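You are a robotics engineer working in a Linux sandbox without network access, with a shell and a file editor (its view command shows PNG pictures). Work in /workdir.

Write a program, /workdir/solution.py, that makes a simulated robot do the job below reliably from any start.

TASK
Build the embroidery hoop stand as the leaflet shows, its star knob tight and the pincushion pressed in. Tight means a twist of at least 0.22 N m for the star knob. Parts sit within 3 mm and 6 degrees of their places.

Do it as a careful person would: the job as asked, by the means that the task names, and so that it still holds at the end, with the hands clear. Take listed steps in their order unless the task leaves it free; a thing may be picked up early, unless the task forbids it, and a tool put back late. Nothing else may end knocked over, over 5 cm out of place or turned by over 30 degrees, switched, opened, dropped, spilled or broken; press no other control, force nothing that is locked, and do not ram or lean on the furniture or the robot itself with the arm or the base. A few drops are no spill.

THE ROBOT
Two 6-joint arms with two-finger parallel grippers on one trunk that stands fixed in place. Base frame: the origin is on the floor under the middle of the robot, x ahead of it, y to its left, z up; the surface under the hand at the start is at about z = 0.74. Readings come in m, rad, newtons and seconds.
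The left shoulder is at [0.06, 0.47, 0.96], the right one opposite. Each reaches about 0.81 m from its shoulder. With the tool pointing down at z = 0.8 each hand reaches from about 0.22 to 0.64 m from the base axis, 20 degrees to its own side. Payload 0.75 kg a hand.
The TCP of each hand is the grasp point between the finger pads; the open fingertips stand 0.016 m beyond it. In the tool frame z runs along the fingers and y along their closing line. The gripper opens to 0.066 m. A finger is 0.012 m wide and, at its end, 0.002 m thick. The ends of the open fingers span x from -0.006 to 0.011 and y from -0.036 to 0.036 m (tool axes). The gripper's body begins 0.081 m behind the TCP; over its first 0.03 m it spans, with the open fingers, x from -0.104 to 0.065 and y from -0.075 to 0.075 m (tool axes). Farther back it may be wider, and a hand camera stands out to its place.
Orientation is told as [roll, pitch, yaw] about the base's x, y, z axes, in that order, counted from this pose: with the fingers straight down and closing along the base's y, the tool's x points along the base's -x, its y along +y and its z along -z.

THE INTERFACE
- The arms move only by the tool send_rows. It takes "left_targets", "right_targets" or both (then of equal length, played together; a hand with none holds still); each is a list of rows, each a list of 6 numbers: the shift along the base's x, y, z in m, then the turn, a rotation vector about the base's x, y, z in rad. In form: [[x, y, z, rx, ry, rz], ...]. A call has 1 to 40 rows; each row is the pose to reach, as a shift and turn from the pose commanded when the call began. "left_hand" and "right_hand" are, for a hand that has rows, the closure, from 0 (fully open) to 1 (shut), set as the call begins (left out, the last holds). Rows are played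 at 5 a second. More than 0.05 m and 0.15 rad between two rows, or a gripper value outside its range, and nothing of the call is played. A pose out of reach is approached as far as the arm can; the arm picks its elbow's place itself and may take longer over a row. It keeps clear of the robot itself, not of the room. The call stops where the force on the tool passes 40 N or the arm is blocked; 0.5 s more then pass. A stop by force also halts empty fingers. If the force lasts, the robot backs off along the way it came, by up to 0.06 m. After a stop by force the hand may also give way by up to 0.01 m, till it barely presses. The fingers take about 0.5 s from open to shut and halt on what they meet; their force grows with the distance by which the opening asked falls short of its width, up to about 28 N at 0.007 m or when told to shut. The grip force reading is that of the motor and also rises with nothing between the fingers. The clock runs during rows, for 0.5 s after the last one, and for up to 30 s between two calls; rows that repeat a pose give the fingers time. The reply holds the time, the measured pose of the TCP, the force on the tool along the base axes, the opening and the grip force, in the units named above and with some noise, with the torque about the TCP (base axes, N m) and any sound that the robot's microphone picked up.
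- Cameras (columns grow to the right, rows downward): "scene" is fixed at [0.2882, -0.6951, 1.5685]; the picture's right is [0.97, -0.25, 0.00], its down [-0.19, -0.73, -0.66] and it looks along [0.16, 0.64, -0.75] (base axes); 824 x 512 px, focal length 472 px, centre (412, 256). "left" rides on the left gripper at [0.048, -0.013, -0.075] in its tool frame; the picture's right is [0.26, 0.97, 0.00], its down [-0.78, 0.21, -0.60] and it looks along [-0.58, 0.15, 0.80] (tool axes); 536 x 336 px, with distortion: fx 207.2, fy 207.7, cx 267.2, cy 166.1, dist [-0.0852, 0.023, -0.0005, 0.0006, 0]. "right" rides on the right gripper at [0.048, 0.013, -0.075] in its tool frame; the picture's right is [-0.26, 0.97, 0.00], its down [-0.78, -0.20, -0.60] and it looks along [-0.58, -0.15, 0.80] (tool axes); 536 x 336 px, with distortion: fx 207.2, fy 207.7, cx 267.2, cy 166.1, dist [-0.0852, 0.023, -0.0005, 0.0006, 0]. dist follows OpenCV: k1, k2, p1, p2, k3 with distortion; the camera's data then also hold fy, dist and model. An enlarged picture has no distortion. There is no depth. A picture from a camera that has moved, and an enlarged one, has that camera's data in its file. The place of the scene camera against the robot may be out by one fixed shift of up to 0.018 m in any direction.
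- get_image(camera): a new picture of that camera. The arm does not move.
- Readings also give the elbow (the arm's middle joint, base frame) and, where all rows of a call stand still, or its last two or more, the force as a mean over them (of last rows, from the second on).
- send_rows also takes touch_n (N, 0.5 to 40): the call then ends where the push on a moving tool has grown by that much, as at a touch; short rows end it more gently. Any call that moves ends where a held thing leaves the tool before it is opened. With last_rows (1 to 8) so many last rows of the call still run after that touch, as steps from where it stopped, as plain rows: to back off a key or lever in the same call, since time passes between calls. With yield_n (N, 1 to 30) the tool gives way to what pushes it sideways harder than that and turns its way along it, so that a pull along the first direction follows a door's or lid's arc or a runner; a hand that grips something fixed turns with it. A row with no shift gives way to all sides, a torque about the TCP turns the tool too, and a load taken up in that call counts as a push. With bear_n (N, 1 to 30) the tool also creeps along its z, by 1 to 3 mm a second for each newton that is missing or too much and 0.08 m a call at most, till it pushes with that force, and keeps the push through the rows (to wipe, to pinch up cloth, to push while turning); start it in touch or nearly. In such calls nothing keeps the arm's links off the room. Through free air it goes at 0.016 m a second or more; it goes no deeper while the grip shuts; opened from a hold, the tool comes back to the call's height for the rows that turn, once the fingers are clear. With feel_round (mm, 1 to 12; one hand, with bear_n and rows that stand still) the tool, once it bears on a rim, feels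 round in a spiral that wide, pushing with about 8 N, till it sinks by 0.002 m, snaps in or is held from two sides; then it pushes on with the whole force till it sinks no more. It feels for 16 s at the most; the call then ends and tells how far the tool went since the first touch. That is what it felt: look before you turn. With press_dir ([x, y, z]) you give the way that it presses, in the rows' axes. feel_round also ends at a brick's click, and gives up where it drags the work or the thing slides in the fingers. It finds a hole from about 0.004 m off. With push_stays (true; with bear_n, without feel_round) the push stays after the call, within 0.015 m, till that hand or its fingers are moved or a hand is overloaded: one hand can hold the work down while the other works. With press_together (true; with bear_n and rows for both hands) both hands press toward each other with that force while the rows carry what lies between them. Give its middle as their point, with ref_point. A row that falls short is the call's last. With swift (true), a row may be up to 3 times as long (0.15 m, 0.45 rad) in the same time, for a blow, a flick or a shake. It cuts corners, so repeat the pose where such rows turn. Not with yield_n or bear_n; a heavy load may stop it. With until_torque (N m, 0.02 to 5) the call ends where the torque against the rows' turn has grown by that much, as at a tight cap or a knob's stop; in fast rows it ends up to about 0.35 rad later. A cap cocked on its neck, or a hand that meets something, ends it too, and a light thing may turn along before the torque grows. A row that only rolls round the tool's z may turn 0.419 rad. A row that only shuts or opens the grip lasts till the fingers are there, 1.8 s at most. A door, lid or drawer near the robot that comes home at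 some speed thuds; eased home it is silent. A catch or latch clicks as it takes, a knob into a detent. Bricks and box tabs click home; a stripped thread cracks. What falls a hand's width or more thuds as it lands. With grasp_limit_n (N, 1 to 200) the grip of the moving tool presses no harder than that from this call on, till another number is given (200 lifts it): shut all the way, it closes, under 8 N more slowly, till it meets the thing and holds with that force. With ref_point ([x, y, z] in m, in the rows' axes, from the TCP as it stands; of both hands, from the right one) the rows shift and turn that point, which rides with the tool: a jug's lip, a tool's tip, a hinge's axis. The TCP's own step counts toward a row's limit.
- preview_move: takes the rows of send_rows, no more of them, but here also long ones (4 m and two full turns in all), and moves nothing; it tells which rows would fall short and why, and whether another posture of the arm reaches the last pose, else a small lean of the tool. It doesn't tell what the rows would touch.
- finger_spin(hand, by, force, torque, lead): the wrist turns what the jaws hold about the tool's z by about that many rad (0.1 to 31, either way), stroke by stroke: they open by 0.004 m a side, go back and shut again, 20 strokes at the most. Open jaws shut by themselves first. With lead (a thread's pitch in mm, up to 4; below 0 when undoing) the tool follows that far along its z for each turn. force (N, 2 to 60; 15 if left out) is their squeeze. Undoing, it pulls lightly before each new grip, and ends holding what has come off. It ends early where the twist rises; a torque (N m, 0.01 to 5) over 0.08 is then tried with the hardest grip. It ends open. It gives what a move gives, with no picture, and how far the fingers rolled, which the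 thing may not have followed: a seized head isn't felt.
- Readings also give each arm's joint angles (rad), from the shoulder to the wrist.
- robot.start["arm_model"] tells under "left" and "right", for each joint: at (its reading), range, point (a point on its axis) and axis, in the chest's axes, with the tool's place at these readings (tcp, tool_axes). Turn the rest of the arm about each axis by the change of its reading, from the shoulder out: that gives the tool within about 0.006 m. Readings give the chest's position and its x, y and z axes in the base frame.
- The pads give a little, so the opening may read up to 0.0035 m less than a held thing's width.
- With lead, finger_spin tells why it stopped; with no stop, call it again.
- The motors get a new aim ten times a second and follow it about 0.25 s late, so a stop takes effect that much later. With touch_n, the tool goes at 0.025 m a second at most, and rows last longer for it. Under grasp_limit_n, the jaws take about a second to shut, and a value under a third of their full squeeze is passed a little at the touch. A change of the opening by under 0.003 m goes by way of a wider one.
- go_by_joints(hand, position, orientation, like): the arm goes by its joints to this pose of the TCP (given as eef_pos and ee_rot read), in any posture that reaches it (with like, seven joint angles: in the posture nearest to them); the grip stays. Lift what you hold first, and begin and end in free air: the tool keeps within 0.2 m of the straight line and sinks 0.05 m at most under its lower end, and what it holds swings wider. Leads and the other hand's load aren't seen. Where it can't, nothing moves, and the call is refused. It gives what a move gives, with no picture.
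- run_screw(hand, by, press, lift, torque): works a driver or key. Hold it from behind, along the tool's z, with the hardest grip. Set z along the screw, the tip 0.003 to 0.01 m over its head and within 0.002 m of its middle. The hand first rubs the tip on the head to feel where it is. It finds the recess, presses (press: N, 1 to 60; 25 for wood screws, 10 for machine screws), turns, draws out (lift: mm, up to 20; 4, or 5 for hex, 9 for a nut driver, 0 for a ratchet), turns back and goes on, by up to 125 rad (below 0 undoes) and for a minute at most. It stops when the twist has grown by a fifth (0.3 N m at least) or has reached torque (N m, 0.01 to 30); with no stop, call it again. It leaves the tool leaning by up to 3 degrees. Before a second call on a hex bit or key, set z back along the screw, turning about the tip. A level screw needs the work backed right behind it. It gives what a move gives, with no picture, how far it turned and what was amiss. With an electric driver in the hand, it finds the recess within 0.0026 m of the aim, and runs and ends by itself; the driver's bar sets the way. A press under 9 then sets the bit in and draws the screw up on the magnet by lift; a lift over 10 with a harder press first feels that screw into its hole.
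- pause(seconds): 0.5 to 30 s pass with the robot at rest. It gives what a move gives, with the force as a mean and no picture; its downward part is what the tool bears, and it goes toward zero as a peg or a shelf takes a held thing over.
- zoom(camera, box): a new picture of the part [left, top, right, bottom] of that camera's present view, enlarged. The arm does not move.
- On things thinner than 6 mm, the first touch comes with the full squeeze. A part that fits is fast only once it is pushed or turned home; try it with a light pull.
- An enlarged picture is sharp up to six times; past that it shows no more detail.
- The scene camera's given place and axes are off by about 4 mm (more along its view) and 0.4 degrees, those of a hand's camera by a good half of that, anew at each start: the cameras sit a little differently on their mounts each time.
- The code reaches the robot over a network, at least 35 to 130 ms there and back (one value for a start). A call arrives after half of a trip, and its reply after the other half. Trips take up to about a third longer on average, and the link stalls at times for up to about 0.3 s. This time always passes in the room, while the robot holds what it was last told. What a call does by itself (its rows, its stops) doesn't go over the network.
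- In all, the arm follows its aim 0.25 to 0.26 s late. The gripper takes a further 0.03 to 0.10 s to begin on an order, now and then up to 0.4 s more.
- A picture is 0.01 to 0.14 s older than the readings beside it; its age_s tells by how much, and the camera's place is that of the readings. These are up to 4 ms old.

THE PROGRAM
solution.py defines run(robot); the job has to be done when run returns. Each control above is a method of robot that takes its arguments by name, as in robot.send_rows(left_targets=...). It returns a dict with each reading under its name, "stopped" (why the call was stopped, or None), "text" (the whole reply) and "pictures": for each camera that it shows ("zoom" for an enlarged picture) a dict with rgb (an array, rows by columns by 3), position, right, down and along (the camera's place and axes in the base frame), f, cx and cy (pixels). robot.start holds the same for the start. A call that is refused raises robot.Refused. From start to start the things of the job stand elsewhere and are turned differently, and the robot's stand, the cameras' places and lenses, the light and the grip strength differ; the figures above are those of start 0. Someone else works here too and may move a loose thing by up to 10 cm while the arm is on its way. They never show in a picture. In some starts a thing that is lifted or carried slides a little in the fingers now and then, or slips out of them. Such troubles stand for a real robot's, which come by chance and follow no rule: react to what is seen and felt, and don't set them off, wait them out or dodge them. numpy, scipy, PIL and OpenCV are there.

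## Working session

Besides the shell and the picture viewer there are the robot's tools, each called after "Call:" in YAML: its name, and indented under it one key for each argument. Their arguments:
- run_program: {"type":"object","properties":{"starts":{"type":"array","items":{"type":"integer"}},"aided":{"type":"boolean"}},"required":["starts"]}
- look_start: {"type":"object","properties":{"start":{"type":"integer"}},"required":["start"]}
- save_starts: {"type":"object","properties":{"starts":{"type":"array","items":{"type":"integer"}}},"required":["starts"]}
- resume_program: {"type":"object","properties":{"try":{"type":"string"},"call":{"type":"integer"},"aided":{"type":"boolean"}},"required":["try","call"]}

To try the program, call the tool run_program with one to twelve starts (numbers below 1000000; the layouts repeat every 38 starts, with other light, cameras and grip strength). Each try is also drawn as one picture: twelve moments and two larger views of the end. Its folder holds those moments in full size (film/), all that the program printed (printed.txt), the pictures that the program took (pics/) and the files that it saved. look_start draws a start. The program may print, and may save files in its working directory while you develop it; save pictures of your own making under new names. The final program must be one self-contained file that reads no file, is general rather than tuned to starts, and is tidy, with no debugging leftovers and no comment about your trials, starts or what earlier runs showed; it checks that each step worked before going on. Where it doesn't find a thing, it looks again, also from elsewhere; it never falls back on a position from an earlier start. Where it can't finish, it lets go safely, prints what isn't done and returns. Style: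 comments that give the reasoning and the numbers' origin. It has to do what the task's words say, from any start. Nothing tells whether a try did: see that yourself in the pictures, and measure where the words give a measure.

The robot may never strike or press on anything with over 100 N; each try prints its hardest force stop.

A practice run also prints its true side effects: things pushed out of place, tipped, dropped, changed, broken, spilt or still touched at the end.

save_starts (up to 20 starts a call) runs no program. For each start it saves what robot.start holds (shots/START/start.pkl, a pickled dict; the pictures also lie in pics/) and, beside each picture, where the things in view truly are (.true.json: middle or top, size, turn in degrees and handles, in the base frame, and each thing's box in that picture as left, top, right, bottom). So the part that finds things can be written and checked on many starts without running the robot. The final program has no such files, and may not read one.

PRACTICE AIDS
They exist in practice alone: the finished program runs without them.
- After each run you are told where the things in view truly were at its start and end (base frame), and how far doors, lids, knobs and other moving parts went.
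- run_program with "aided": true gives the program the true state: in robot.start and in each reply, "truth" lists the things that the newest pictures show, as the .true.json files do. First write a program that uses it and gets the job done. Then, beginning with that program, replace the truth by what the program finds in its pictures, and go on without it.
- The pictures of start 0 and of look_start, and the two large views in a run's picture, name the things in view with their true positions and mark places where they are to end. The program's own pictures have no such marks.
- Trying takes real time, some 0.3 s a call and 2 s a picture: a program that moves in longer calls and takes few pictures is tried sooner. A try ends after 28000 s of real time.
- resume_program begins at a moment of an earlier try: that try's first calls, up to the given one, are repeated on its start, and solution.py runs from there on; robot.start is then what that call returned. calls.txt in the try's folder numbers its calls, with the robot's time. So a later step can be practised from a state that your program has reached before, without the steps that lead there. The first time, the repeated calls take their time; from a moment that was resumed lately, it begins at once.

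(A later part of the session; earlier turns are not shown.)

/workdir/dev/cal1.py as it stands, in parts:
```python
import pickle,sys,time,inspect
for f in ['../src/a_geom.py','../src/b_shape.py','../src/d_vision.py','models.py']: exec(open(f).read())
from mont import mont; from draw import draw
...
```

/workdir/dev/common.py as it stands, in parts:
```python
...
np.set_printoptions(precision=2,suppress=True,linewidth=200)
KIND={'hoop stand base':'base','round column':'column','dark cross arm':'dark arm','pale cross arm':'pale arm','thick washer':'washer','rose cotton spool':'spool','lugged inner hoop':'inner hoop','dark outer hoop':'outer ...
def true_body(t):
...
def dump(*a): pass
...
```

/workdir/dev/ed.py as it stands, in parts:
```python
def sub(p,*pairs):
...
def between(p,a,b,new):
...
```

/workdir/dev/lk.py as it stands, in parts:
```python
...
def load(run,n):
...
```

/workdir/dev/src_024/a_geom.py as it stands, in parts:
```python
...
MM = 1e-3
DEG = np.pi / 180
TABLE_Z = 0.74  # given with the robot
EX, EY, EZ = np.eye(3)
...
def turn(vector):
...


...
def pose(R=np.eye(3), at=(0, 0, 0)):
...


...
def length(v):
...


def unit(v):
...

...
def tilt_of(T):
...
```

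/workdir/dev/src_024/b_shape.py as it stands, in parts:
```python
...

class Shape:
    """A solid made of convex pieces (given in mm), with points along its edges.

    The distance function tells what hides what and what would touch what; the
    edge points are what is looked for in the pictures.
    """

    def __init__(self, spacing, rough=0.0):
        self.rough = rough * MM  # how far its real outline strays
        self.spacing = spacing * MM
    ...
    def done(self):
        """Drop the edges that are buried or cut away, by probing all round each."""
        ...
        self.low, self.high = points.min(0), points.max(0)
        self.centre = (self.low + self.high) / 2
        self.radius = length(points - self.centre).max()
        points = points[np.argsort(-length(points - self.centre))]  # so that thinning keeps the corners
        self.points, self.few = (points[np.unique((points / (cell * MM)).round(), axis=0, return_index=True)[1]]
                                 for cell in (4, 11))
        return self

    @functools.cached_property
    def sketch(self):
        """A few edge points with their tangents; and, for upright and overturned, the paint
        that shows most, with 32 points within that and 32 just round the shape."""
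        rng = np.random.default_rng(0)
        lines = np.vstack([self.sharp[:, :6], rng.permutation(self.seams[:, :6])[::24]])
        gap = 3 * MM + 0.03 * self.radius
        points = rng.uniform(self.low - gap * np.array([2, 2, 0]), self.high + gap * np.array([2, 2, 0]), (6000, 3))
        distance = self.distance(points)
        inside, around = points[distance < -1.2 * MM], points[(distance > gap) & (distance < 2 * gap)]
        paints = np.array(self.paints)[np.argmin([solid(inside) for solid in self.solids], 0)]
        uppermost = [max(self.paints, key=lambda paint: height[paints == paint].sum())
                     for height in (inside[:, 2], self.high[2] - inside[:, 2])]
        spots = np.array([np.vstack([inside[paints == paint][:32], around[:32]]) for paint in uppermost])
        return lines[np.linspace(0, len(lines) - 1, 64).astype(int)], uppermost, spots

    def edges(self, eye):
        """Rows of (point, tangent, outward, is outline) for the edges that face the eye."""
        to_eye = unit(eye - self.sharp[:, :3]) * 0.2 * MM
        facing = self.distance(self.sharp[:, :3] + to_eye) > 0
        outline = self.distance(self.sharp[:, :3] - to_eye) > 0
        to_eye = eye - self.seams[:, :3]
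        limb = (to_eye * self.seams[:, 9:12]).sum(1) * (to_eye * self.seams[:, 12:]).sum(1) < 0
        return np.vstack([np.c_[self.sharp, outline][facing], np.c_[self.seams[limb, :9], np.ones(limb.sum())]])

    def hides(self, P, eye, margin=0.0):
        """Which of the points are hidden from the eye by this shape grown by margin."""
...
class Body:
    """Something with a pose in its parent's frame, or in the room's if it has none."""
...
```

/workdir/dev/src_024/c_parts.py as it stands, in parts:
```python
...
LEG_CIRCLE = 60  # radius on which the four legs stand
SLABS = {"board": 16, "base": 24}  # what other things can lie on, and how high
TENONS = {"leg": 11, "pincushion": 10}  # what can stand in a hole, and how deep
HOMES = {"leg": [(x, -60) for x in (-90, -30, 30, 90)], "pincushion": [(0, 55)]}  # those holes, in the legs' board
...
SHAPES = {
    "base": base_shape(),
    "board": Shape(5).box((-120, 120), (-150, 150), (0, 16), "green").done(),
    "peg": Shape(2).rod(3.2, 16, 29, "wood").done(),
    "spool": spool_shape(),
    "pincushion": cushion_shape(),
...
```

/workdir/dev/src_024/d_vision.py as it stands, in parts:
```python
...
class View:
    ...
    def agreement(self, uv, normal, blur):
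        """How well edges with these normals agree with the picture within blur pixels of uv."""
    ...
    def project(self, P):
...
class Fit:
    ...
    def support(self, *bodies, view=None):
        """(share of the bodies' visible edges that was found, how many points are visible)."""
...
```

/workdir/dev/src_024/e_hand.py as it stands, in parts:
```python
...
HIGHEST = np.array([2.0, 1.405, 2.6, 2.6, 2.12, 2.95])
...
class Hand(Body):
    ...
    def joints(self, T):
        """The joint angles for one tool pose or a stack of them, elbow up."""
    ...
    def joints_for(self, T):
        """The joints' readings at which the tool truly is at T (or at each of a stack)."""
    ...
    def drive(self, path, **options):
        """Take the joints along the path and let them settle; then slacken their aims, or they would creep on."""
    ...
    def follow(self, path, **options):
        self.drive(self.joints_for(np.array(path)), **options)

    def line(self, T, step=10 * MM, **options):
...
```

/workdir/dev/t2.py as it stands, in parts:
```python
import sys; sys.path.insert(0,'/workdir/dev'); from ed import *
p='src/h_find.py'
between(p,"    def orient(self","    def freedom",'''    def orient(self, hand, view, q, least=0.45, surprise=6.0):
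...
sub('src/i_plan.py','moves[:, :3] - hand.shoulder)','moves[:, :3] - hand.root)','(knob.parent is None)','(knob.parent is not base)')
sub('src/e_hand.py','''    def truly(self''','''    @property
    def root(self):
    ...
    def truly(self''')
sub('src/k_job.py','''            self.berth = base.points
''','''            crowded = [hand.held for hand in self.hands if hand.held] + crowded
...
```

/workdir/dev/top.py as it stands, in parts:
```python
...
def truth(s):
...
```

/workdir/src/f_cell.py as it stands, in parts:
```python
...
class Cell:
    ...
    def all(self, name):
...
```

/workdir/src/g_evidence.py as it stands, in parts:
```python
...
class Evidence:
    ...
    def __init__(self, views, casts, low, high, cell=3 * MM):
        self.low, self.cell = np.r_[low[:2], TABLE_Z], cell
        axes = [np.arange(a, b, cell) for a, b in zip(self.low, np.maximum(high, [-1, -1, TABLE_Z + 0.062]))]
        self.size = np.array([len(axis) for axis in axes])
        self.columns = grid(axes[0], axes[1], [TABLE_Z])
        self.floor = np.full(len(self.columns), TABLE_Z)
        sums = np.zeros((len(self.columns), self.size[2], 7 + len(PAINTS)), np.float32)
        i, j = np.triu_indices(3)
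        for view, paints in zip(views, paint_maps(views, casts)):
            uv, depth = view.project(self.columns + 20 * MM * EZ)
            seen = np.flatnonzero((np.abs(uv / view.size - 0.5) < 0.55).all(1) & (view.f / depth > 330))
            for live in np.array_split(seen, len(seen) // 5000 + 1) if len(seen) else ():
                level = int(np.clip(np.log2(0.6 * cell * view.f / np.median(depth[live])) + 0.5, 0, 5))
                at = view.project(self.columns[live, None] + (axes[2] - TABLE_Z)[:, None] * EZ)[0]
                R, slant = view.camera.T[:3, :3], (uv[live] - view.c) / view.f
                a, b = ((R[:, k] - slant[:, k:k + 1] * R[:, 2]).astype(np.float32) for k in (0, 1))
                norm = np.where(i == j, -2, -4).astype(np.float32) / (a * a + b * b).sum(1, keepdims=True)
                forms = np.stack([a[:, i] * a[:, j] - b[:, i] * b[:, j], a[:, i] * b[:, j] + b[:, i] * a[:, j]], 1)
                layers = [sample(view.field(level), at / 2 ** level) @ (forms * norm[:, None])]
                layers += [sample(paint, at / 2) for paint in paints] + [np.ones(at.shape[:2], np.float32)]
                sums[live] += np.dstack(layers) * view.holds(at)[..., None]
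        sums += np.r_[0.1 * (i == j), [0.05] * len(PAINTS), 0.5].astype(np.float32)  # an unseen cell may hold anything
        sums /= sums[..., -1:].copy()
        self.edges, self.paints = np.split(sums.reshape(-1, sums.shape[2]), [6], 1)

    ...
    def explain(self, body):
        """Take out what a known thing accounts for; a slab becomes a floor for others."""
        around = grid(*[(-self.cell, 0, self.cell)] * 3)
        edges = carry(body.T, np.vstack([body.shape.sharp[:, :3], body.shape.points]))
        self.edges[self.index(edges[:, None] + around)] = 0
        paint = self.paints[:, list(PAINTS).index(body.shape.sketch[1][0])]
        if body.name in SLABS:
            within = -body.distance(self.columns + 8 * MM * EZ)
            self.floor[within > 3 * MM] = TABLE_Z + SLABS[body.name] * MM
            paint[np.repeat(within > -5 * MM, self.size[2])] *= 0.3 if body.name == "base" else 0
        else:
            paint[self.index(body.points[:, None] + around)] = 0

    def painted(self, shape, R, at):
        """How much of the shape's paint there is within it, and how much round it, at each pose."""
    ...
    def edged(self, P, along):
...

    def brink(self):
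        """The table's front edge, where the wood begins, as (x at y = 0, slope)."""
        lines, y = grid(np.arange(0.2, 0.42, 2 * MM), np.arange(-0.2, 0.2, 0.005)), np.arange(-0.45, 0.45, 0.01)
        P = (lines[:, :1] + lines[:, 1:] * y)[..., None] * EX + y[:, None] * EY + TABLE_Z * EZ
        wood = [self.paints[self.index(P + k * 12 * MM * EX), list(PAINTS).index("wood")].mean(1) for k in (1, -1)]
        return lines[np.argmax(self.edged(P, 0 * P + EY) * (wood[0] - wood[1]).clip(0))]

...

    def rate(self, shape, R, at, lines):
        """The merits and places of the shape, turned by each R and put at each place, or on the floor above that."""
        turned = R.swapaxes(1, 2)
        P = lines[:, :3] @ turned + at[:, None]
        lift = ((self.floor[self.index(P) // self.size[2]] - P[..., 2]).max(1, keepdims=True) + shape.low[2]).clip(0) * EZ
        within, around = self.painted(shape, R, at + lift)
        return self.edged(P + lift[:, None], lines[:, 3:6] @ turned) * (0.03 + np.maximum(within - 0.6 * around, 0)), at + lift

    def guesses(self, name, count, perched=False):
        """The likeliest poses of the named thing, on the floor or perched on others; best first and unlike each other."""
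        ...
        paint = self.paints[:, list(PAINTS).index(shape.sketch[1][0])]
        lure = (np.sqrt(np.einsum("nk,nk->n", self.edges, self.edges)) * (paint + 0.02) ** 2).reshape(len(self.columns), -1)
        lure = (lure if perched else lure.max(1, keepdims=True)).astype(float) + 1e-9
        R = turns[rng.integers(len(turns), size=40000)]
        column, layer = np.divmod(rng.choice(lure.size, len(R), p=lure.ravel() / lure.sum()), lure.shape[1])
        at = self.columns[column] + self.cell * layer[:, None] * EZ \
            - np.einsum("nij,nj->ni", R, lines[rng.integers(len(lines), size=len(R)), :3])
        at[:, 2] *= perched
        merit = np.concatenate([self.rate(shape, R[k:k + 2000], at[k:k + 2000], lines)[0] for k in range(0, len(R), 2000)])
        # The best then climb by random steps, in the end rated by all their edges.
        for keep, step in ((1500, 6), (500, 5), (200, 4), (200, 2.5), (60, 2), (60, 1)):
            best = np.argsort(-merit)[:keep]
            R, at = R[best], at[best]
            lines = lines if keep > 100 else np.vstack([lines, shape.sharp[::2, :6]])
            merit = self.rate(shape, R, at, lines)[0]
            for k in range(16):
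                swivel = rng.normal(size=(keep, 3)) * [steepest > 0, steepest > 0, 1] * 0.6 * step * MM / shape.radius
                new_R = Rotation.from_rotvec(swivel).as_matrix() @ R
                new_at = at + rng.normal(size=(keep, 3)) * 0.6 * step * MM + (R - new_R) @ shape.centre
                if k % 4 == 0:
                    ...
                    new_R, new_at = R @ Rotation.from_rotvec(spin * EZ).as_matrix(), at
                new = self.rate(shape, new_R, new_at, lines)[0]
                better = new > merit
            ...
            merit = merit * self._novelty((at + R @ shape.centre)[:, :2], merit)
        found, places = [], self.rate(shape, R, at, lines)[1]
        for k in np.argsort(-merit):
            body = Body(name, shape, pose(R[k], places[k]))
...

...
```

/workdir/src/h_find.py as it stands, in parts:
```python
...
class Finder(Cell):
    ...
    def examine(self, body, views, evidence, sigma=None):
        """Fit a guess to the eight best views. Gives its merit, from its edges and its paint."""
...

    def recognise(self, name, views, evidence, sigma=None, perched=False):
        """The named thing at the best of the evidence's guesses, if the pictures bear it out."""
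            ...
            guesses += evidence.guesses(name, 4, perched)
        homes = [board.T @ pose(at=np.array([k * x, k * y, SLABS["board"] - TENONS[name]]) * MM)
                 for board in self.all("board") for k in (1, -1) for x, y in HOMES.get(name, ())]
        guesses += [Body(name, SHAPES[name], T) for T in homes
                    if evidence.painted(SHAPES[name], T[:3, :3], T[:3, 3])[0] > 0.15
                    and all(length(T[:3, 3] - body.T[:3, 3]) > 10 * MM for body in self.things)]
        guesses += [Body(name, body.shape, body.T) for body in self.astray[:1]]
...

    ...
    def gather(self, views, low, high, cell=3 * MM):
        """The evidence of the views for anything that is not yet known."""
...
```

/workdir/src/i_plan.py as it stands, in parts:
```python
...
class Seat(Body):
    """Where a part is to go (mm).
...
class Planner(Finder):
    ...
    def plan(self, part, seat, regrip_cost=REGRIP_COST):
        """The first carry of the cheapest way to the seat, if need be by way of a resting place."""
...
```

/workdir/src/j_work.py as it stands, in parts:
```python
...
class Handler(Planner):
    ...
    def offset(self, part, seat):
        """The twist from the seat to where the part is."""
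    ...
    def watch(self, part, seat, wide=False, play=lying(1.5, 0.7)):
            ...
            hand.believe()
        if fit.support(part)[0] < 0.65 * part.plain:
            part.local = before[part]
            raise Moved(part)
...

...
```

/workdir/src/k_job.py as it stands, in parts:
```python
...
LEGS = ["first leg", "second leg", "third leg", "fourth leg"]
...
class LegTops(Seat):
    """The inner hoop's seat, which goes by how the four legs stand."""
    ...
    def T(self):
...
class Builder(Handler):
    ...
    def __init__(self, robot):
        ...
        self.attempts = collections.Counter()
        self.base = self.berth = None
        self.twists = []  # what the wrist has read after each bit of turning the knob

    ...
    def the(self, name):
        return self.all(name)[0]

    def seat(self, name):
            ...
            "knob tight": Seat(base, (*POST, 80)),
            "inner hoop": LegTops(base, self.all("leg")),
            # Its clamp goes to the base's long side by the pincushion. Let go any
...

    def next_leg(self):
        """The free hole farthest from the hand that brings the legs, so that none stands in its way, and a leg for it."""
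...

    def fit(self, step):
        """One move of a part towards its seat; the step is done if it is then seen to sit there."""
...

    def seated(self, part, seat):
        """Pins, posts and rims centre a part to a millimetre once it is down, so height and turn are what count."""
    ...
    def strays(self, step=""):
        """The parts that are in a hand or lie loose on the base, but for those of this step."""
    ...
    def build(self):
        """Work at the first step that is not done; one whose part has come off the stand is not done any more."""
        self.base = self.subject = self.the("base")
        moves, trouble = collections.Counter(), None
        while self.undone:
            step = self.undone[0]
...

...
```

View /workdir/pics/a.png

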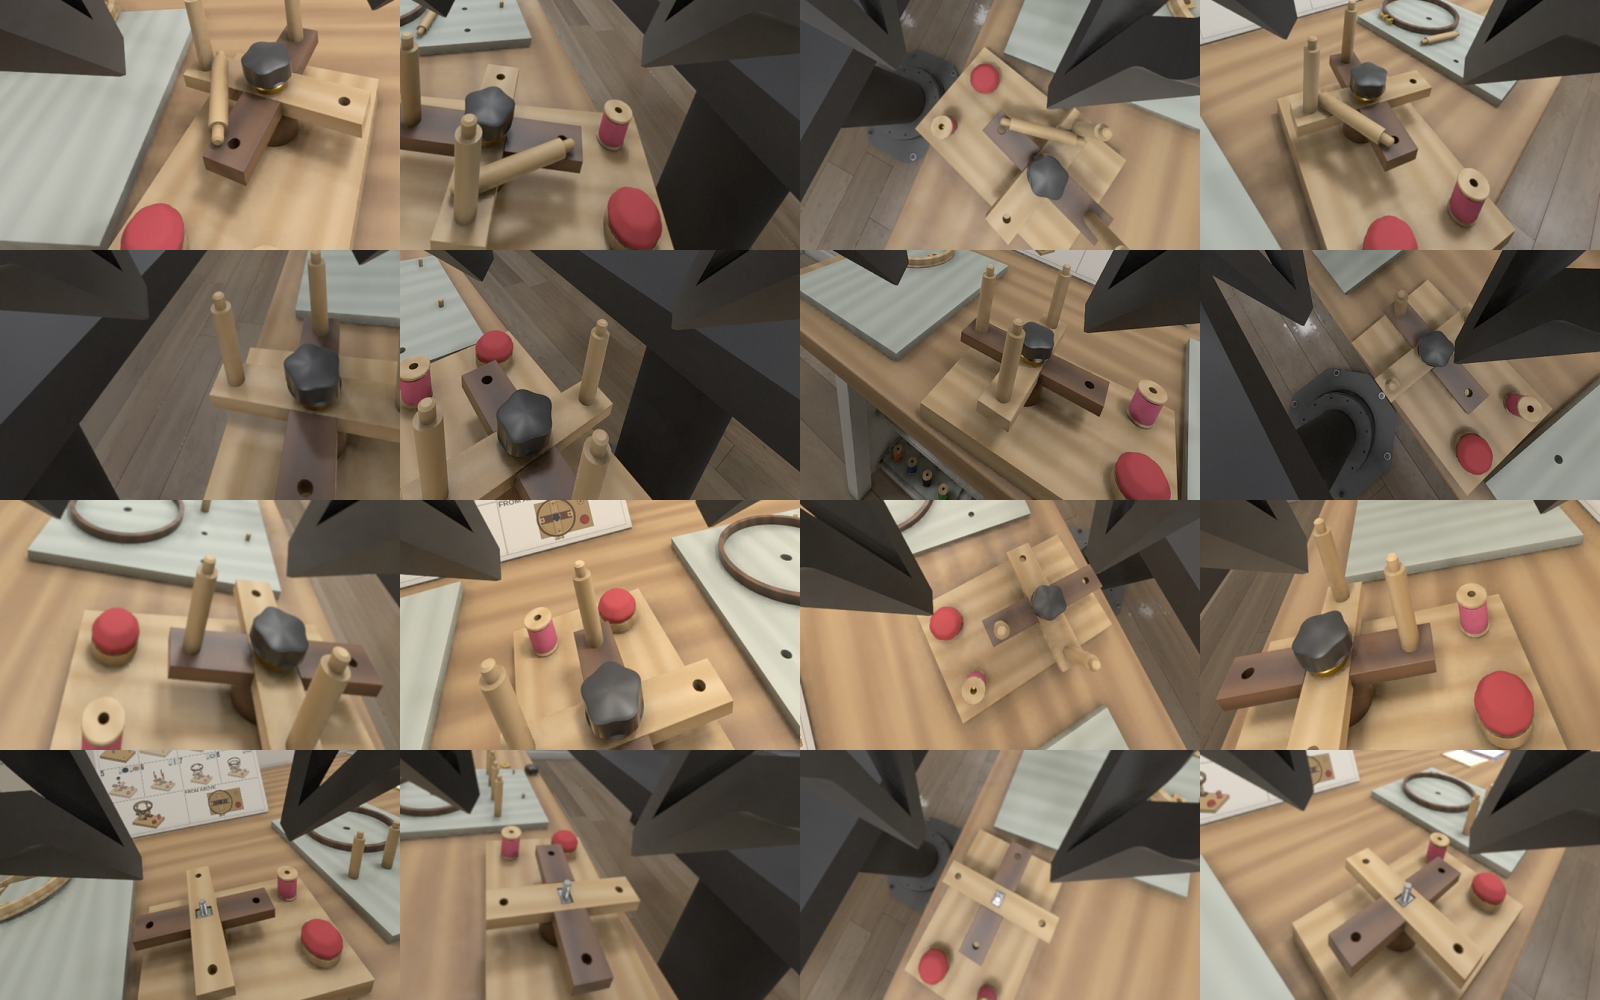

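```bash
cd /workdir/dev; cat > lk2.py <<'E'
"""Recognition on saved looks against truth."""
from lk import *
def target(c,d):
    tb=[t for t in d['truth'] if KIND[t['name']]=='base']
    things=[(b,min([t for t in d['truth'] if KIND[t['name']]==b.name],key=lambda t:length(b.centre-t['centre']),default=None)) for b in c.things if b.name not in ('peg','outer hoop','board')]
    ds=[b.centre-t['centre'] for b,t in things if t]; m=np.median(ds,0) if ds else 0
    tr=[t for t in d['truth'] if KIND[t['name']]==d['name'] and all(length(b.centre-m-t['centre'])>.02 for b in c.all(d['name']))]
    return [(np.array(t['centre'])+m,t['tilt']) for t in tr if np.abs(np.array(t['centre'])+m-d['centre'])[:2].max()<d['radius']]
def ev(c,views,d):
    centre,radius,top=d['centre'],d['radius'],d['top']
    return c.gather(views, centre - radius, np.r_[centre[:2] + radius, top + 0.02], min(radius / 25, 3 * MM))
if __name__=='__main__':
  for f in sorted(glob.glob(f'/workdir/runs/{sys.argv[1]}/look*.pkl')):
    run,n=f.split('/')[-2],int(f[-6:-4]); c,views,d=load(run,n); tg=target(c,d)
    if not tg or (len(sys.argv)>2 and sys.argv[2]!='-v' and d['name']!=sys.argv[2]) or (run=='025_start52' and n>17) or (run=='025_start41' and n>15): continue
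    t=time.time(); b=c.recognise(d['name'],views,ev(c,views,d),perched=True)
    print(run,n,d['name'],'r %.2f'%d['radius'],'true',(tg[-1][0]*1000).round(),tg[-1][1],'->',b and '%.0f mm tilt %.0f merit %.2f'%(min(length(b.centre-x[0]) for x in tg)/MM,tilt_of(b.T)/DEG,b.merit),'%.0fs'%(time.time()-t),flush=True)
E
OMP_NUM_THREADS=1 python lk2.py '025_start[35]*' leg > /tmp/a.txt & OMP_NUM_THREADS=1 python lk2.py '025_start4*' leg; wait; cat /tmp/a.txt
```

```text
025_start41 8 leg r 0.08 true [323.  35. 849.] 0 -> None 2s
025_start41 9 leg r 0.20 true [323.  35. 849.] 0 -> None 3s
025_start41 10 leg r 0.20 true [323.  35. 849.] 0 -> None 3s
025_start41 11 leg r 0.20 true [323.  35. 849.] 0 -> None 3s
025_start49 10 leg r 0.08 true [ 503. -140.  763.] 90 -> 2 mm tilt 90 merit 0.74 2s
025_start49 11 leg r 0.08 true [ 503. -140.  763.] 90 -> 2 mm tilt 90 merit 0.76 2s
025_start49 12 leg r 0.08 true [600. -32. 763.] 90 -> 1 mm tilt 90 merit 0.61 2s
025_start49 13 leg r 0.08 true [600. -32. 763.] 90 -> 1 mm tilt 91 merit 0.67 2s
025_start39 14 leg r 0.08 true [ 493. -171.  747.] 90 -> 1 mm tilt 90 merit 0.76 2s
025_start39 15 leg r 0.08 true [ 493. -171.  747.] 90 -> 1 mm tilt 89 merit 0.68 2s
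025_start50 6 leg r 0.08 true [414.  -1. 849.] 0 -> None 3s
025_start50 7 leg r 0.20 true [414.  -1. 849.] 0 -> None 3s
025_start50 8 leg r 0.20 true [414.  -1. 849.] 0 -> None 3s
025_start50 9 leg r 0.20 true [414.  -1. 849.] 0 -> None 3s
025_start50 10 leg r 0.20 true [414.  -1. 849.] 0 -> None 3s
025_start50 11 leg r 0.20 true [414.  -1. 849.] 0 -> None 3s
025_start52 8 leg r 0.08 true [ 492. -187.  763.] 90 -> 2 mm tilt 89 merit 0.82 2s
025_start52 9 leg r 0.08 true [ 492. -187.  763.] 90 -> 2 mm tilt 90 merit 0.79 2s
025_start52 10 leg r 0.08 true [427. 101. 821.] 90 -> None 2s
025_start52 11 leg r 0.20 true [427. 101. 821.] 90 -> None 3s
025_start52 12 leg r 0.20 true [427. 101. 821.] 90 -> None 3s
025_start52 14 leg r 0.20 true [427. 101. 821.] 90 -> None 3s
025_start54 12 leg r 0.08 true [ 481. -168.  767.] 83 -> 3 mm tilt 84 merit 0.78 2s
025_start54 13 leg r 0.08 true [ 481. -168.  767.] 83 -> 3 mm tilt 84 merit 0.79 2s
```

```bash
cd /workdir/dev; cat > /tmp/x.py <<'E'
from lk2 import *
for run,n in (('025_start52',10),('025_start41',8),('025_start50',6)):
    c,views,d=load(run,n); e=ev(c,views,d); at,tilt=target(c,d)[-1]; S=SHAPES['leg']; best=None
    for yaw in range(0,180,5) if tilt else [0]:
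        R=turn(EZ*yaw*DEG)@turn(EX*tilt*DEG); p=(at-R@S.centre)[None]
        m=e.rate(S,R[None],p,S.sketch[0])[0][0]
        if not best or m>best[0]: best=m,R,p
    m,R,p=best; b=Body('leg',S,pose(R,p[0])); print(run,'TRUE',c.examine(b,views,e)); R,p=b.T[:3,:3],b.T[None,:3,3]; L=S.sketch[0]
    print('  rate',e.rate(S,R[None],p,L)[0]*1000,'paint',e.painted(S,R[None],p),'edge',e.edged((L[:,:3]@R.T+p)[None],(L[:,3:]@R.T)[None]))
    for per in (False,True):
        for g in e.guesses('leg',4,per):
            R,p=g.T[:3,:3],g.T[None,:3,3]; print('   ',per,'%.0f'%(g.merit*1000),g.centre*1000,'%.0f'%(tilt_of(g.T)/DEG),e.painted(S,R[None],p),e.edged((L[:,:3]@R.T+p)[None],(L[:,3:]@R.T)[None]))
print(len(S.sharp),len(S.seams)/24)
E
PYTHONPATH=. python /tmp/x.py
```

```text
Traceback (most recent call last):
  File "/tmp/x.py", line 1, in <module>
    from lk2 import *
  File "/workdir/dev/lk2.py", line 2, in <module>
    from lk import *
  File "/workdir/dev/lk.py", line 2, in <module>
    from common import *
  File "/workdir/dev/common.py", line 2, in <module>
    for f in sorted(glob.glob('/workdir/src/*.py')): exec(compile(open(f).read().replace('#D ',''),f,'exec'))
                                                     ~~~~^^^^^^^^^^^^^^^^^^^^^^^^^^^^^^^^^^^^^^^^^^^^^^^^^^^^
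  File "/workdir/src/a_geom.py", line 6, in <module>
    import cv2
ModuleNotFoundError: No module named 'cv2'
```

```bash
cd /workdir/dev; PYTHONPATH=.:$PYTHONPATH python /tmp/x.py
```

```text
025_start52 TRUE 0.3693828506783249
  rate [17.32] paint (array([0.11], dtype=float32), array([0.06], dtype=float32)) edge [0.16]
    False 27 [425.84 160.94 777.56] 101 (array([0.28], dtype=float32), array([0.12], dtype=float32)) [0.22]
    False 25 [409.76 155.64 777.27] 100 (array([0.25], dtype=float32), array([0.12], dtype=float32)) [0.25]
    False 25 [315.63 -34.04 749.21] 94 (array([0.37], dtype=float32), array([0.27], dtype=float32)) [0.18]
    False 21 [310.42 -43.09 749.  ] 93 (array([0.33], dtype=float32), array([0.27], dtype=float32)) [0.21]
    True 38 [459.45 180.3  783.79] 92 (array([0.3], dtype=float32), array([0.1], dtype=float32)) [0.23]
    True 37 [487.28 180.59 784.08] 91 (array([0.28], dtype=float32), array([0.07], dtype=float32)) [0.26]
    True 36 [496.04 151.11 799.59] 93 (array([0.34], dtype=float32), array([0.09], dtype=float32)) [0.25]
    True 33 [487.95 150.38 798.97] 93 (array([0.36], dtype=float32), array([0.08], dtype=float32)) [0.26]
025_start41 TRUE 0.3812479203333839
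  rate [6.54] paint (array([0.11], dtype=float32), array([0.1], dtype=float32)) edge [0.08]
    False 16 [302.81 -66.49 747.55] 91 (array([0.25], dtype=float32), array([0.1], dtype=float32)) [0.25]
    False 14 [304.53 -98.45 747.11] 90 (array([0.26], dtype=float32), array([0.12], dtype=float32)) [0.25]
    False 13 [300.3    9.21 753.12] 80 (array([0.26], dtype=float32), array([0.14], dtype=float32)) [0.22]
    False 12 [298.16  12.04 750.14] 85 (array([0.23], dtype=float32), array([0.14], dtype=float32)) [0.24]
    True 18 [296.45  46.32 778.58] 51 (array([0.28], dtype=float32), array([0.15], dtype=float32)) [0.16]
    True 17 [300.18 -31.84 825.55] 76 (array([0.27], dtype=float32), array([0.15], dtype=float32)) [0.16]
    True 15 [296.99  46.78 772.34] 53 (array([0.25], dtype=float32), array([0.15], dtype=float32)) [0.18]
    True 15 [295.95  37.67 786.37] 47 (array([0.29], dtype=float32), array([0.14], dtype=float32)) [0.18]
025_start50 TRUE 0.2216404577864446
  rate [10.18] paint (array([0.09], dtype=float32), array([0.05], dtype=float32)) edge [0.11]
    False 20 [433.48 -61.56 775.51] 82 (array([0.18], dtype=float32), array([0.11], dtype=float32)) [0.24]
    False 18 [433.86 -61.25 778.16] 78 (array([0.18], dtype=float32), array([0.11], dtype=float32)) [0.22]
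    False 15 [435.47 -61.06 779.5 ] 104 (array([0.17], dtype=float32), array([0.1], dtype=float32)) [0.23]
    False 14 [434.2  -61.94 771.77] 89 (array([0.18], dtype=float32), array([0.12], dtype=float32)) [0.23]
    True 19 [433.16 -60.56 777.84] 78 (array([0.18], dtype=float32), array([0.12], dtype=float32)) [0.22]
    True 17 [330.4   39.24 936.12] 11 (array([0.14], dtype=float32), array([0.06], dtype=float32)) [0.2]
    True 17 [433.76 -62.57 776.16] 81 (array([0.18], dtype=float32), array([0.12], dtype=float32)) [0.23]
    True 13 [ 441.1  -102.16  901.42] 36 (array([0.26], dtype=float32), array([0.13], dtype=float32)) [0.14]
150 186.0
```

```bash
cd /workdir/dev; cp -r ../src src_025; cat > lk3.py <<'E'
"""Take a known thing out of a saved look, and see whether the general search finds it."""
from lk2 import *
HOMES.clear()
def cases():
    out=[]; seen=collections.Counter()
    for f in sorted(glob.glob('/workdir/runs/025_*/look*.pkl')):
        run,n=f.split('/')[-2],int(f[-6:-4]); d=pickle.load(open(f,'rb')); c=Off(); c.things=[Body(k,SHAPES[k],T) for k,T in d['things']]
        for i,(name,at,tilt) in [(None,(d['name'],*t)) for t in target(c,d)[-1:]]+list(enumerate((b.name,b.centre,tilt_of(b.T)/DEG) for b in c.things)):
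            key=(run,name,tuple((at/.02).round()),d['radius']>.15)
            if name in ('board','base','peg') or np.abs(at-d['centre'])[:2].max()>.75*d['radius'] or seen[key]>=(1 if tilt<20 and i is not None else 3): continue
            if i is not None and (name in ('column','washer','dark arm','pale arm') and at[2]>.78): continue
            seen[key]+=1; out.append((run,n,i,name,at,tilt,d['radius']>.15))
    return out
if __name__=='__main__':
    C=cases(); k=int(sys.argv[1]); names=[a.replace('_',' ') for a in sys.argv[2:] if a!='-v']; res=[]
    for run,n,i,name,at,tilt,wide in [x for x in C if not names or x[3] in names][k::2]:
        c,views,d=load(run,n); c.astray=[]
        if i is not None: c.things.pop(i)
        t=time.time(); b=c.recognise(name,views,ev(c,views,d),perched=True); others=[at]+[x[0] for x in target(c,d) if d['name']==name]
        res.append((run[-2:],n,name,round(at[2]*1000),round(tilt),wide,b and round(min(length(b.centre-a) for a in others)/MM),b and round(b.merit,2),time.time()-t))
    pickle.dump(res,open(f'/tmp/lk3_{k}.pkl','wb'))
E
cat > lk3.sh <<'E'
cd /workdir/dev; export OMP_NUM_THREADS=1; python lk3.py 0 $* & python lk3.py 1 $*; wait
python - <<'F'
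import pickle,collections,numpy as np
R=sum((pickle.load(open(f'/tmp/lk3_{k}.pkl','rb')) for k in (0,1)),[]); G=collections.defaultdict(list)
for r in R: G[r[2],'tilted' if r[4]>20 else 'upright','wide' if r[5] else 'close'].append(r)
for k,rs in sorted(G.items()):
    ok=[r for r in rs if r[6] is not None and r[6]<14]; print(*k,'%d/%d'%(len(ok),len(rs)),'merit %.2f'%np.mean([r[7] for r in ok] or 0),' '.join('%s:%d z%d%s'%(r[0],r[1],r[3],'' if r[6] is None else '(FALSE %d %.2f)'%r[6:8]) for r in rs if r not in ok)[:200])
print('total',sum(r[6] is not None and r[6]<14 for r in R),len(R),'false',sum(r[6] is not None and r[6]>=14 for r in R),'time %.1f'%np.mean([r[8] for r in R]))
F
E
time sh lk3.sh
```

```text
column tilted close 4/4 merit 0.79 
column upright close 6/6 merit 0.64 
column upright wide 3/3 merit 0.76 
dark arm upright close 7/7 merit 0.79 
dark arm upright wide 4/4 merit 0.82 
inner hoop tilted close 2/2 merit 0.71 
inner hoop upright wide 5/5 merit 0.79 
knob tilted close 6/6 merit 0.60 
knob tilted wide 1/1 merit 0.75 
knob upright close 5/5 merit 0.70 
knob upright wide 6/6 merit 0.77 
leg tilted close 8/11 merit 0.76 52:10 z821 52:18 z821 52:27 z821
leg tilted wide 3/6 merit 0.76 52:11 z821 52:12 z821 52:19 z821
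leg upright close 4/8 merit 0.77 41:8 z849 50:6 z849 54:14 z848(FALSE 131 0.49) 54:14 z849(FALSE 127 0.49)
leg upright wide 16/25 merit 0.70 41:9 z849 50:7 z849 52:11 z849 41:9 z849 41:9 z849 41:10 z849 50:7 z849 50:8 z849 52:11 z848
outer hoop upright close 1/1 merit 0.82 
outer hoop upright wide 4/4 merit 0.84 
pale arm tilted close 4/4 merit 0.75 
pale arm tilted wide 1/1 merit 0.76 
pale arm upright close 2/3 merit 0.82 43:4 z807
pale arm upright wide 3/5 merit 0.84 43:6 z807 43:5 z807
pincushion tilted close 1/1 merit 0.67 
pincushion upright close 3/3 merit 0.85 
pincushion upright wide 8/8 merit 0.81 
spool tilted close 2/2 merit 0.67 
spool upright close 10/10 merit 0.73 
spool upright wide 8/8 merit 0.71 
washer upright close 1/1 merit 0.87 
washer upright wide 4/4 merit 0.75 
total 132 154 false 2 time 3.3
real	4m18.655s
user	8m21.743s
sys	0m3.975s
```

```bash
cd /workdir/dev; cat ed.py; cat > /tmp/e.py <<'E'
from ed import *
sub('src/g_evidence.py','''            paint[np.repeat(within > -5 * MM, self.size[2])] *= 0.3 if body.name == "base" else 0
''','''            paint.reshape(len(within), -1)[within > -5 * MM, :int(SLABS[body.name] * MM / self.cell) + 1] = 0
''')
E
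PYTHONPATH=. python /tmp/e.py; python - <<'E'
import numpy as np
a=np.ones((12,5),np.float32); e,p=np.split(a,[2],1); q=p[:,1]; q.reshape(3,-1)[[True,False,True],:2]=0; print(a[:,3])
E
time sh lk3.sh leg pale_arm
```

```text
def sub(p,*pairs):
    p='/workdir/'+p; s=open(p).read()
    for a,b in zip(pairs[::2],pairs[1::2]):
        assert s.count(a)==1,(p,a,s.count(a)); s=s.replace(a,b)
    open(p,'w').write(s)
def between(p,a,b,new):
    p='/workdir/'+p; s=open(p).read(); assert s.count(a)==1,(a,s.count(a)); i=s.index(a); j=s.index(b,i+1) if b else len(s)
    open(p,'w').write(s[:i]+new+s[j:])
[0. 0. 1. 1. 1. 1. 1. 1. 0. 0. 1. 1.]
leg tilted close 8/11 merit 0.76 52:18 z821 52:10 z821 52:27 z821
leg tilted wide 3/6 merit 0.75 52:11 z821 52:12 z821(FALSE 275 0.44) 52:19 z821
leg upright close 4/8 merit 0.77 41:8 z849 50:6 z849 54:14 z848 54:14 z849
leg upright wide 13/25 merit 0.72 39:1 z791 41:9 z849 41:10 z849 50:7 z849 52:11 z849 54:1 z791 41:9 z849 41:9 z849 50:7 z849 50:8 z849 52:11 z848 54:1 z791
pale arm tilted close 4/4 merit 0.76 
pale arm tilted wide 1/1 merit 0.77 
pale arm upright close 3/3 merit 0.82 
pale arm upright wide 5/5 merit 0.81 
total 41 63 false 1 time 3.3
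real	1m45.933s
user	3m24.644s
sys	0m2.675s
```

```bash
cd /workdir/dev; cat > /tmp/e.py <<'E'
from ed import *
sub('src/b_shape.py','''class Shape:
''','''SIDES = unit(np.random.default_rng(0).normal(size=(400, 3)))  # to look from, about 10 degrees apart


class Shape:
''','''    def edges(self, eye):
''','''    @functools.cached_property
    def outlines(self):
        """For each of the SIDES, 40 points of the outline with their tangents."""
        outlines = []
        for eye in self.centre + 0.3 * SIDES:
            edges = self.edges(eye)
            edges = edges[(edges[:, 9] > 0) & ~self.hides(edges[:, :3] + 0.2 * MM * edges[:, 6:9], eye)]
            outlines.append(edges[np.linspace(0, len(edges) - 1, 40).astype(int), :6])
        return np.array(outlines)

    def edges(self, eye):
''')
sub('src/g_evidence.py','''        self.low, self.cell = np.r_[low[:2], TABLE_Z], cell
''','''        self.views, self.low, self.cell = views, np.r_[low[:2], TABLE_Z], cell
''','''    def brink(self):
''','''    def outlined(self, shape, R, at, blur):
        """How well the shape's outline shows at each pose; slower than the cells, but true to curved faces."""
        merits = []
        for view in self.views:
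            lines = shape.outlines[(np.einsum("nji,nj->ni", R, view.eye - at - R @ shape.centre) @ SIDES.T).argmax(1)]
            P = lines[..., :3] @ R.swapaxes(1, 2) + at[:, None]
            uv, depth = view.project(P)
            along = unit(view.project(P + MM * lines[..., 3:] @ R.swapaxes(1, 2))[0] - uv)
            merits.append(view.agreement(uv, along[..., ::-1] * [1, -1], blur * view.f / np.median(depth)).mean(1))
        return np.mean(merits, 0)

    def brink(self):
''','''    def rate(self, shape, R, at, lines):
''','''    def rate(self, shape, R, at, lines, blur):
''','''        return self.edged(P + lift[:, None], lines[:, 3:6] @ turned) * (0.03 + np.maximum(within - 0.6 * around, 0)), at + lift
''','''        edges = self.outlined(shape, R, at + lift, blur).clip(0) ** 2 if blur else self.edged(P + lift[:, None], lines[:, 3:6] @ turned)
        return edges * (0.03 + np.maximum(within - 0.6 * around, 0)), at + lift
''','at[k:k + 2000], lines)[0]','at[k:k + 2000], lines, 3 * MM * perched)[0]',
'''            merit = self.rate(shape, R, at, lines)[0]
''','''            blur = 0.5 * step * MM * perched
            merit = self.rate(shape, R, at, lines, blur)[0]
''','new_at, lines)[0]','new_at, lines, blur)[0]','self.rate(shape, R, at, lines)[1]','self.rate(shape, R, at, lines, 0)[1]')
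E
PYTHONPATH=. python /tmp/e.py; time sh lk3.sh leg pale_arm
```

```text
leg tilted close 11/11 merit 0.74 
leg tilted wide 6/6 merit 0.69 
leg upright close 6/8 merit 0.73 54:14 z848(FALSE 51 0.51) 54:14 z849(FALSE 51 0.49)
leg upright wide 20/25 merit 0.70 39:1 z791 41:10 z849 54:1 z791 50:8 z849 54:1 z791
pale arm tilted close 4/4 merit 0.79 
pale arm tilted wide 1/1 merit 0.77 
pale arm upright close 3/3 merit 0.82 
pale arm upright wide 5/5 merit 0.81 
total 56 63 false 2 time 5.0
real	2m43.281s
user	5m12.879s
sys	0m2.738s
```

```bash
cd /workdir/dev; cat dry.py; cat > /tmp/e.py <<'E'
from ed import *
# seats as guesses
sub('src/h_find.py','''    def recognise(self, name,''','''    def homes(self, name):
        """The poses that are made for the named thing."""
        return [board.T @ pose(at=np.array([k * x, k * y, SLABS["board"] - TENONS[name]]) * MM)
                for board in self.all("board") for k in (1, -1) for x, y in HOMES.get(name, ())]

    def recognise(self, name,''','''        homes = [board.T @ pose(at=np.array([k * x, k * y, SLABS["board"] - TENONS[name]]) * MM)
                 for board in self.all("board") for k in (1, -1) for x, y in HOMES.get(name, ())]
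        guesses += [Body(name, SHAPES[name], T) for T in homes
''','''        guesses += [Body(name, SHAPES[name], T) for T in self.homes(name)
''','> 10 * MM for body in self.things)]','> 10 * MM for body in self.all(name))]')
sub('src/k_job.py','''        return self.all(name)[0]
''','''        return next(body for body in self.things + self.astray if body.name == name)
''','''LegTops(base, self.all("leg"))''','''LegTops(base, self.legs)''','''        self.base = self.berth = None
''','''        self.base = self.berth = self.legs = None
''','''        self.base = self.subject = self.the("base")
''','''        self.base = self.subject = self.the("base")
        self.legs = self.all("leg")
''')
between('src/k_job.py','    def next_leg(self):','    def fit(self, step):','''    def leg_holes(self):
        return [Seat(self.the(arm), (x, 0, 3), [TENONS["leg"]])
                for arm in ("dark arm", "pale arm") for x in (LEG_CIRCLE, -LEG_CIRCLE)]

    def homes(self, name):
        """A part that slips out over its seat may well drop home."""
        seats = [] if self.base is None or name in SLABS else self.leg_holes() if name == "leg" else [self.seat(name)]
        return super().homes(name) + [seat.T for seat in seats]

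    def next_leg(self):
        """The free hole farthest from the hand that brings the legs, so that none stands in its way, and a leg for it."""
        placed = [self.done[step] for step in LEGS if step in self.done]
        legs = [leg for leg in self.legs if leg not in placed]
        holes = [hole for hole in self.leg_holes() if all(length(self.offset(leg, hole)[:3]) > 20 * MM for leg in placed)]
        for leg, hole in itertools.product(legs, holes):
            if self.seated(leg, hole):
                return leg, hole
        board = self.holes[0][0]
        shoulder = min((hand.shoulder for hand in self.hands), key=lambda at: length(at - board.centre))
        hole = max(holes, key=lambda hole: length(hole.T[:3, 3] - shoulder))
        begun = [leg for leg in legs if leg.parent not in (None, board) or leg in self.strays()]
        return min(begun or legs, key=lambda leg: self.plan(leg, hole).cost), hole

''')
sub('src/e_hand.py','''        self.drive(self.joints_for(np.array(path)), **options)
''','''        joints = self.joints_for(np.array(path))
        joints[:, 4] = np.minimum(joints[:, 4], HIGHEST[4] + 0.03)  # a path may bulge beyond its ends
        self.drive(joints, **options)
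''')
sub('src/j_work.py','''        if fit.support(part)[0] < 0.65 * part.plain:
''','''        if fit.support(part)[0] < part.plain * (0.45 if part.parent in self.hands else 0.65):  # black fingers hide edges
''')
E
PYTHONPATH=. python /tmp/e.py; (python lie.py first_leg 90 0 1 2 3 4 5 & python lie.py third_leg 90 6 7 8 9 10 11; wait) 2>&1 | tr '|' '\n' | grep INF
```

```text
"""Kinematic dry run of the job on the true layouts (no physics, no pictures)."""
from top import *
import __main__, common
def bodies(s):
    out=[]
    tr=[t for t in truth(s) if t['name'] in KIND]
    for t in tr: out.append(true_body(t)); out[-1].t=t; out[-1].merit=1
    if s==16: out.append(Body('board',SHAPES['board'],upright((.49,-.30,TABLE_Z),-np.pi/2))); out[-1].t=dict(tilt=0)
    boards=[b for b in out if b.name=='board']
    for b in out:
        if b.t['tilt']>3:
            best=None; bd=min(boards,key=lambda x:length(x.centre-b.centre)); P=b.shape.points
            for a in np.arange(0,360,3)*DEG:
                R=turn(heading(a)*b.t['tilt']*DEG)@b.T[:3,:3]; Q=P@R.T
                at=np.array(b.t['centre'])-R@b.shape.centre; at[2]=TABLE_Z-Q[:,2].min()
                d=bd.distance(Q+at).min()
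                if best is None or d>best[0]: best=d,pose(R,at)
            b.local=best[1]
    return out
class Dry:
    class Refused(Exception): pass
    def __init__(s,start):
        s.start=pickle.load(open(f'/workdir/shots/{start}/start.pkl','rb')); s.r=dict(s.start,stopped=None,text='twist'); s.calls=s.pics=s.t=0
    def T(s,h): return pose(Rotation.from_euler('xyz',s.r[h+'_ee_rot']).as_matrix()@DOWN,s.r[h+'_eef_pos'])
    def send_rows(s,**k):
        s.r=dict(s.r); s.calls+=1
        for h in ('left','right'):
            if h+'_targets' in k:
                rows=np.array(k[h+'_targets']); T=nudged(s.T(h),rows[-1]); s.r['time_s']+=.2*len(rows)+.6
                s.r[h+'_eef_pos']=T[:3,3]; s.r[h+'_ee_rot']=Rotation.from_matrix(T[:3,:3]@DOWN).as_euler('xyz')
                q=s.hands[h=='right'].joints(T); g=1 if h=='right' else -1; s.r[h+'_joint angles']=[g*q[0],q[1]-.1955,0,q[2]+.1955,g*q[3],q[4],g*q[5]]
                if h+'_hand' in k: s.r[h+'_gripper_width']=OPEN*(1-k[h+'_hand']) if k[h+'_hand']<1 else s.width
        return s.r
    def go_by_joints(s,**k): return s.r
    finger_spin=pause=go_by_joints
Hand.aim=lambda s,q,way=0: s.tool(q)
class B(Builder):
    def glance(s,h,p): s.robot.pics+=1
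    def watch(s,p,seat,wide=False,play=0): s.robot.pics+=2; return s.offset(p,seat)
    def shut(s,p,m,T): s.robot.width=m.grip.width; super().shut(p,m,T); s.robot.width=0
    def find_again(s,b): b.local=upright((*b.centre[:2],TABLE_Z),yaw_of(b.T)); s.story.append('SHOVE')
    def insert(s,h,seat): Handler.insert(s,h,seat); h.held.local=inverse(h.T)@nearest_alike(h.held,seat.T,h.held.T)
    def press_in(s,p): super().press_in(p); s.done['pincushion pressed']=p
    def stroke(s,h): h.twist(h.q,2.7,0); h.twist(h.q,2.7,0); return s.offset(s.the('knob'),s.seat('knob tight'))[2]<6.5*MM
    def tighten(s,*a): s.story.append('spin %.1f'%s.plan_spin(a[0]).cost); super().tighten(*a)
    def face(s,h,p): s.story.append('TURN '+p.name)
    def recover(s,t): s.story.append('TROUBLE %s'%t); raise Lost('x')
    def carry_out(s,p,m):
        if m.hand: s.story.append('%s%s %s%.0f/%.0f'%(p.name[:6],'' if m.seat.parent and s.all('base')[0] in m.seat.chain() else '*',m.hand.name[0].upper(),tilt_of(m.grip.hold@pose(DOWN))/DEG,m.cost))
        return super().carry_out(p,m)
    def plan_slide(s,b,f):
        r=super().plan_slide(b,f); P=carry(r[0][-1].T,np.r_[POST,0]*MM); s.story.append('slide %s %s'%(twist_between(b.T,r[0][-1].T)[[0,1,5]],np.array([length((P-h.shoulder)[:2]) for h in s.hands]))); return r
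if __name__=='__main__':
  for st in [int(a) for a in sys.argv[1:] if a!='-v']:
    r=Dry(st); r.width=0; c=B(r); r.hands=c.hands; c.story=[]; c.things=bodies(st); c.fence(); c.mark_leg_board(); t=time.time()
    c.brink=np.array([min(min(b.points[:,0].min() for b in c.things)-.003,np.mean([b.centre[0] for b in c.all('board')])-.19),0])
    try: c.build()
    except Lost as e: c.story.append('LOST '+str(e))
    print(st,'t=%.0f calls %d pics %d cpu %.0f:'%(r.r['time_s'],r.calls,r.pics,time.time()-t),', '.join(c.story),flush=True)
 57,-3,0 gap4:INF(src inf) 
 48,12,24 gap8:INF(src inf) 
 60,7,0 gap34:INF(src inf)
first leg 0 58,-20,16 gap6:INF(src 1) 
 39,12,24 gap9:INF(src inf) 
 39,-12,24 gap2:INF(src inf) 
 45,0,24 gap14:INF(src inf) 
first leg 2 54,-9,0 gap9:INF(src inf) 
 41,-0,24 gap19:INF(src inf) 
 48,-41,16 gap4:INF(src inf) 
third leg 8 54,-9,16 gap1:INF(src inf) 
 55,-4,16 gap2:INF(src inf) 
 59,3,0 gap56:INF(src inf) 
 38,-2,24 gap19:INF(src inf) 
 58,2,0 gap54:INF(src inf) 
 56,1,0 gap31:INF(src inf) 
 49,2,24 gap12:INF(src inf) 
 43,-8,24 gap4:INF(src inf) 
 38,-2,24 gap6:INF(src inf) 
 58,-24,16 gap12:INF(src inf) 
 49,2,0 gap1:INF(src inf)
 32,27,0 gap3:INF(src inf) 
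 50,-2,24 gap19:INF(src inf) 
 45,-1,24 gap6:INF(src inf)
 48,-32,16 gap2:INF(src inf) 
 43,-35,16 gap0:INF(src inf) 
 45,-9,0 gap10:INF(src inf) 
third leg 11 46,18,24 gap19:INF(src inf) 
 63,6,0 gap46:INF(src inf) 
```

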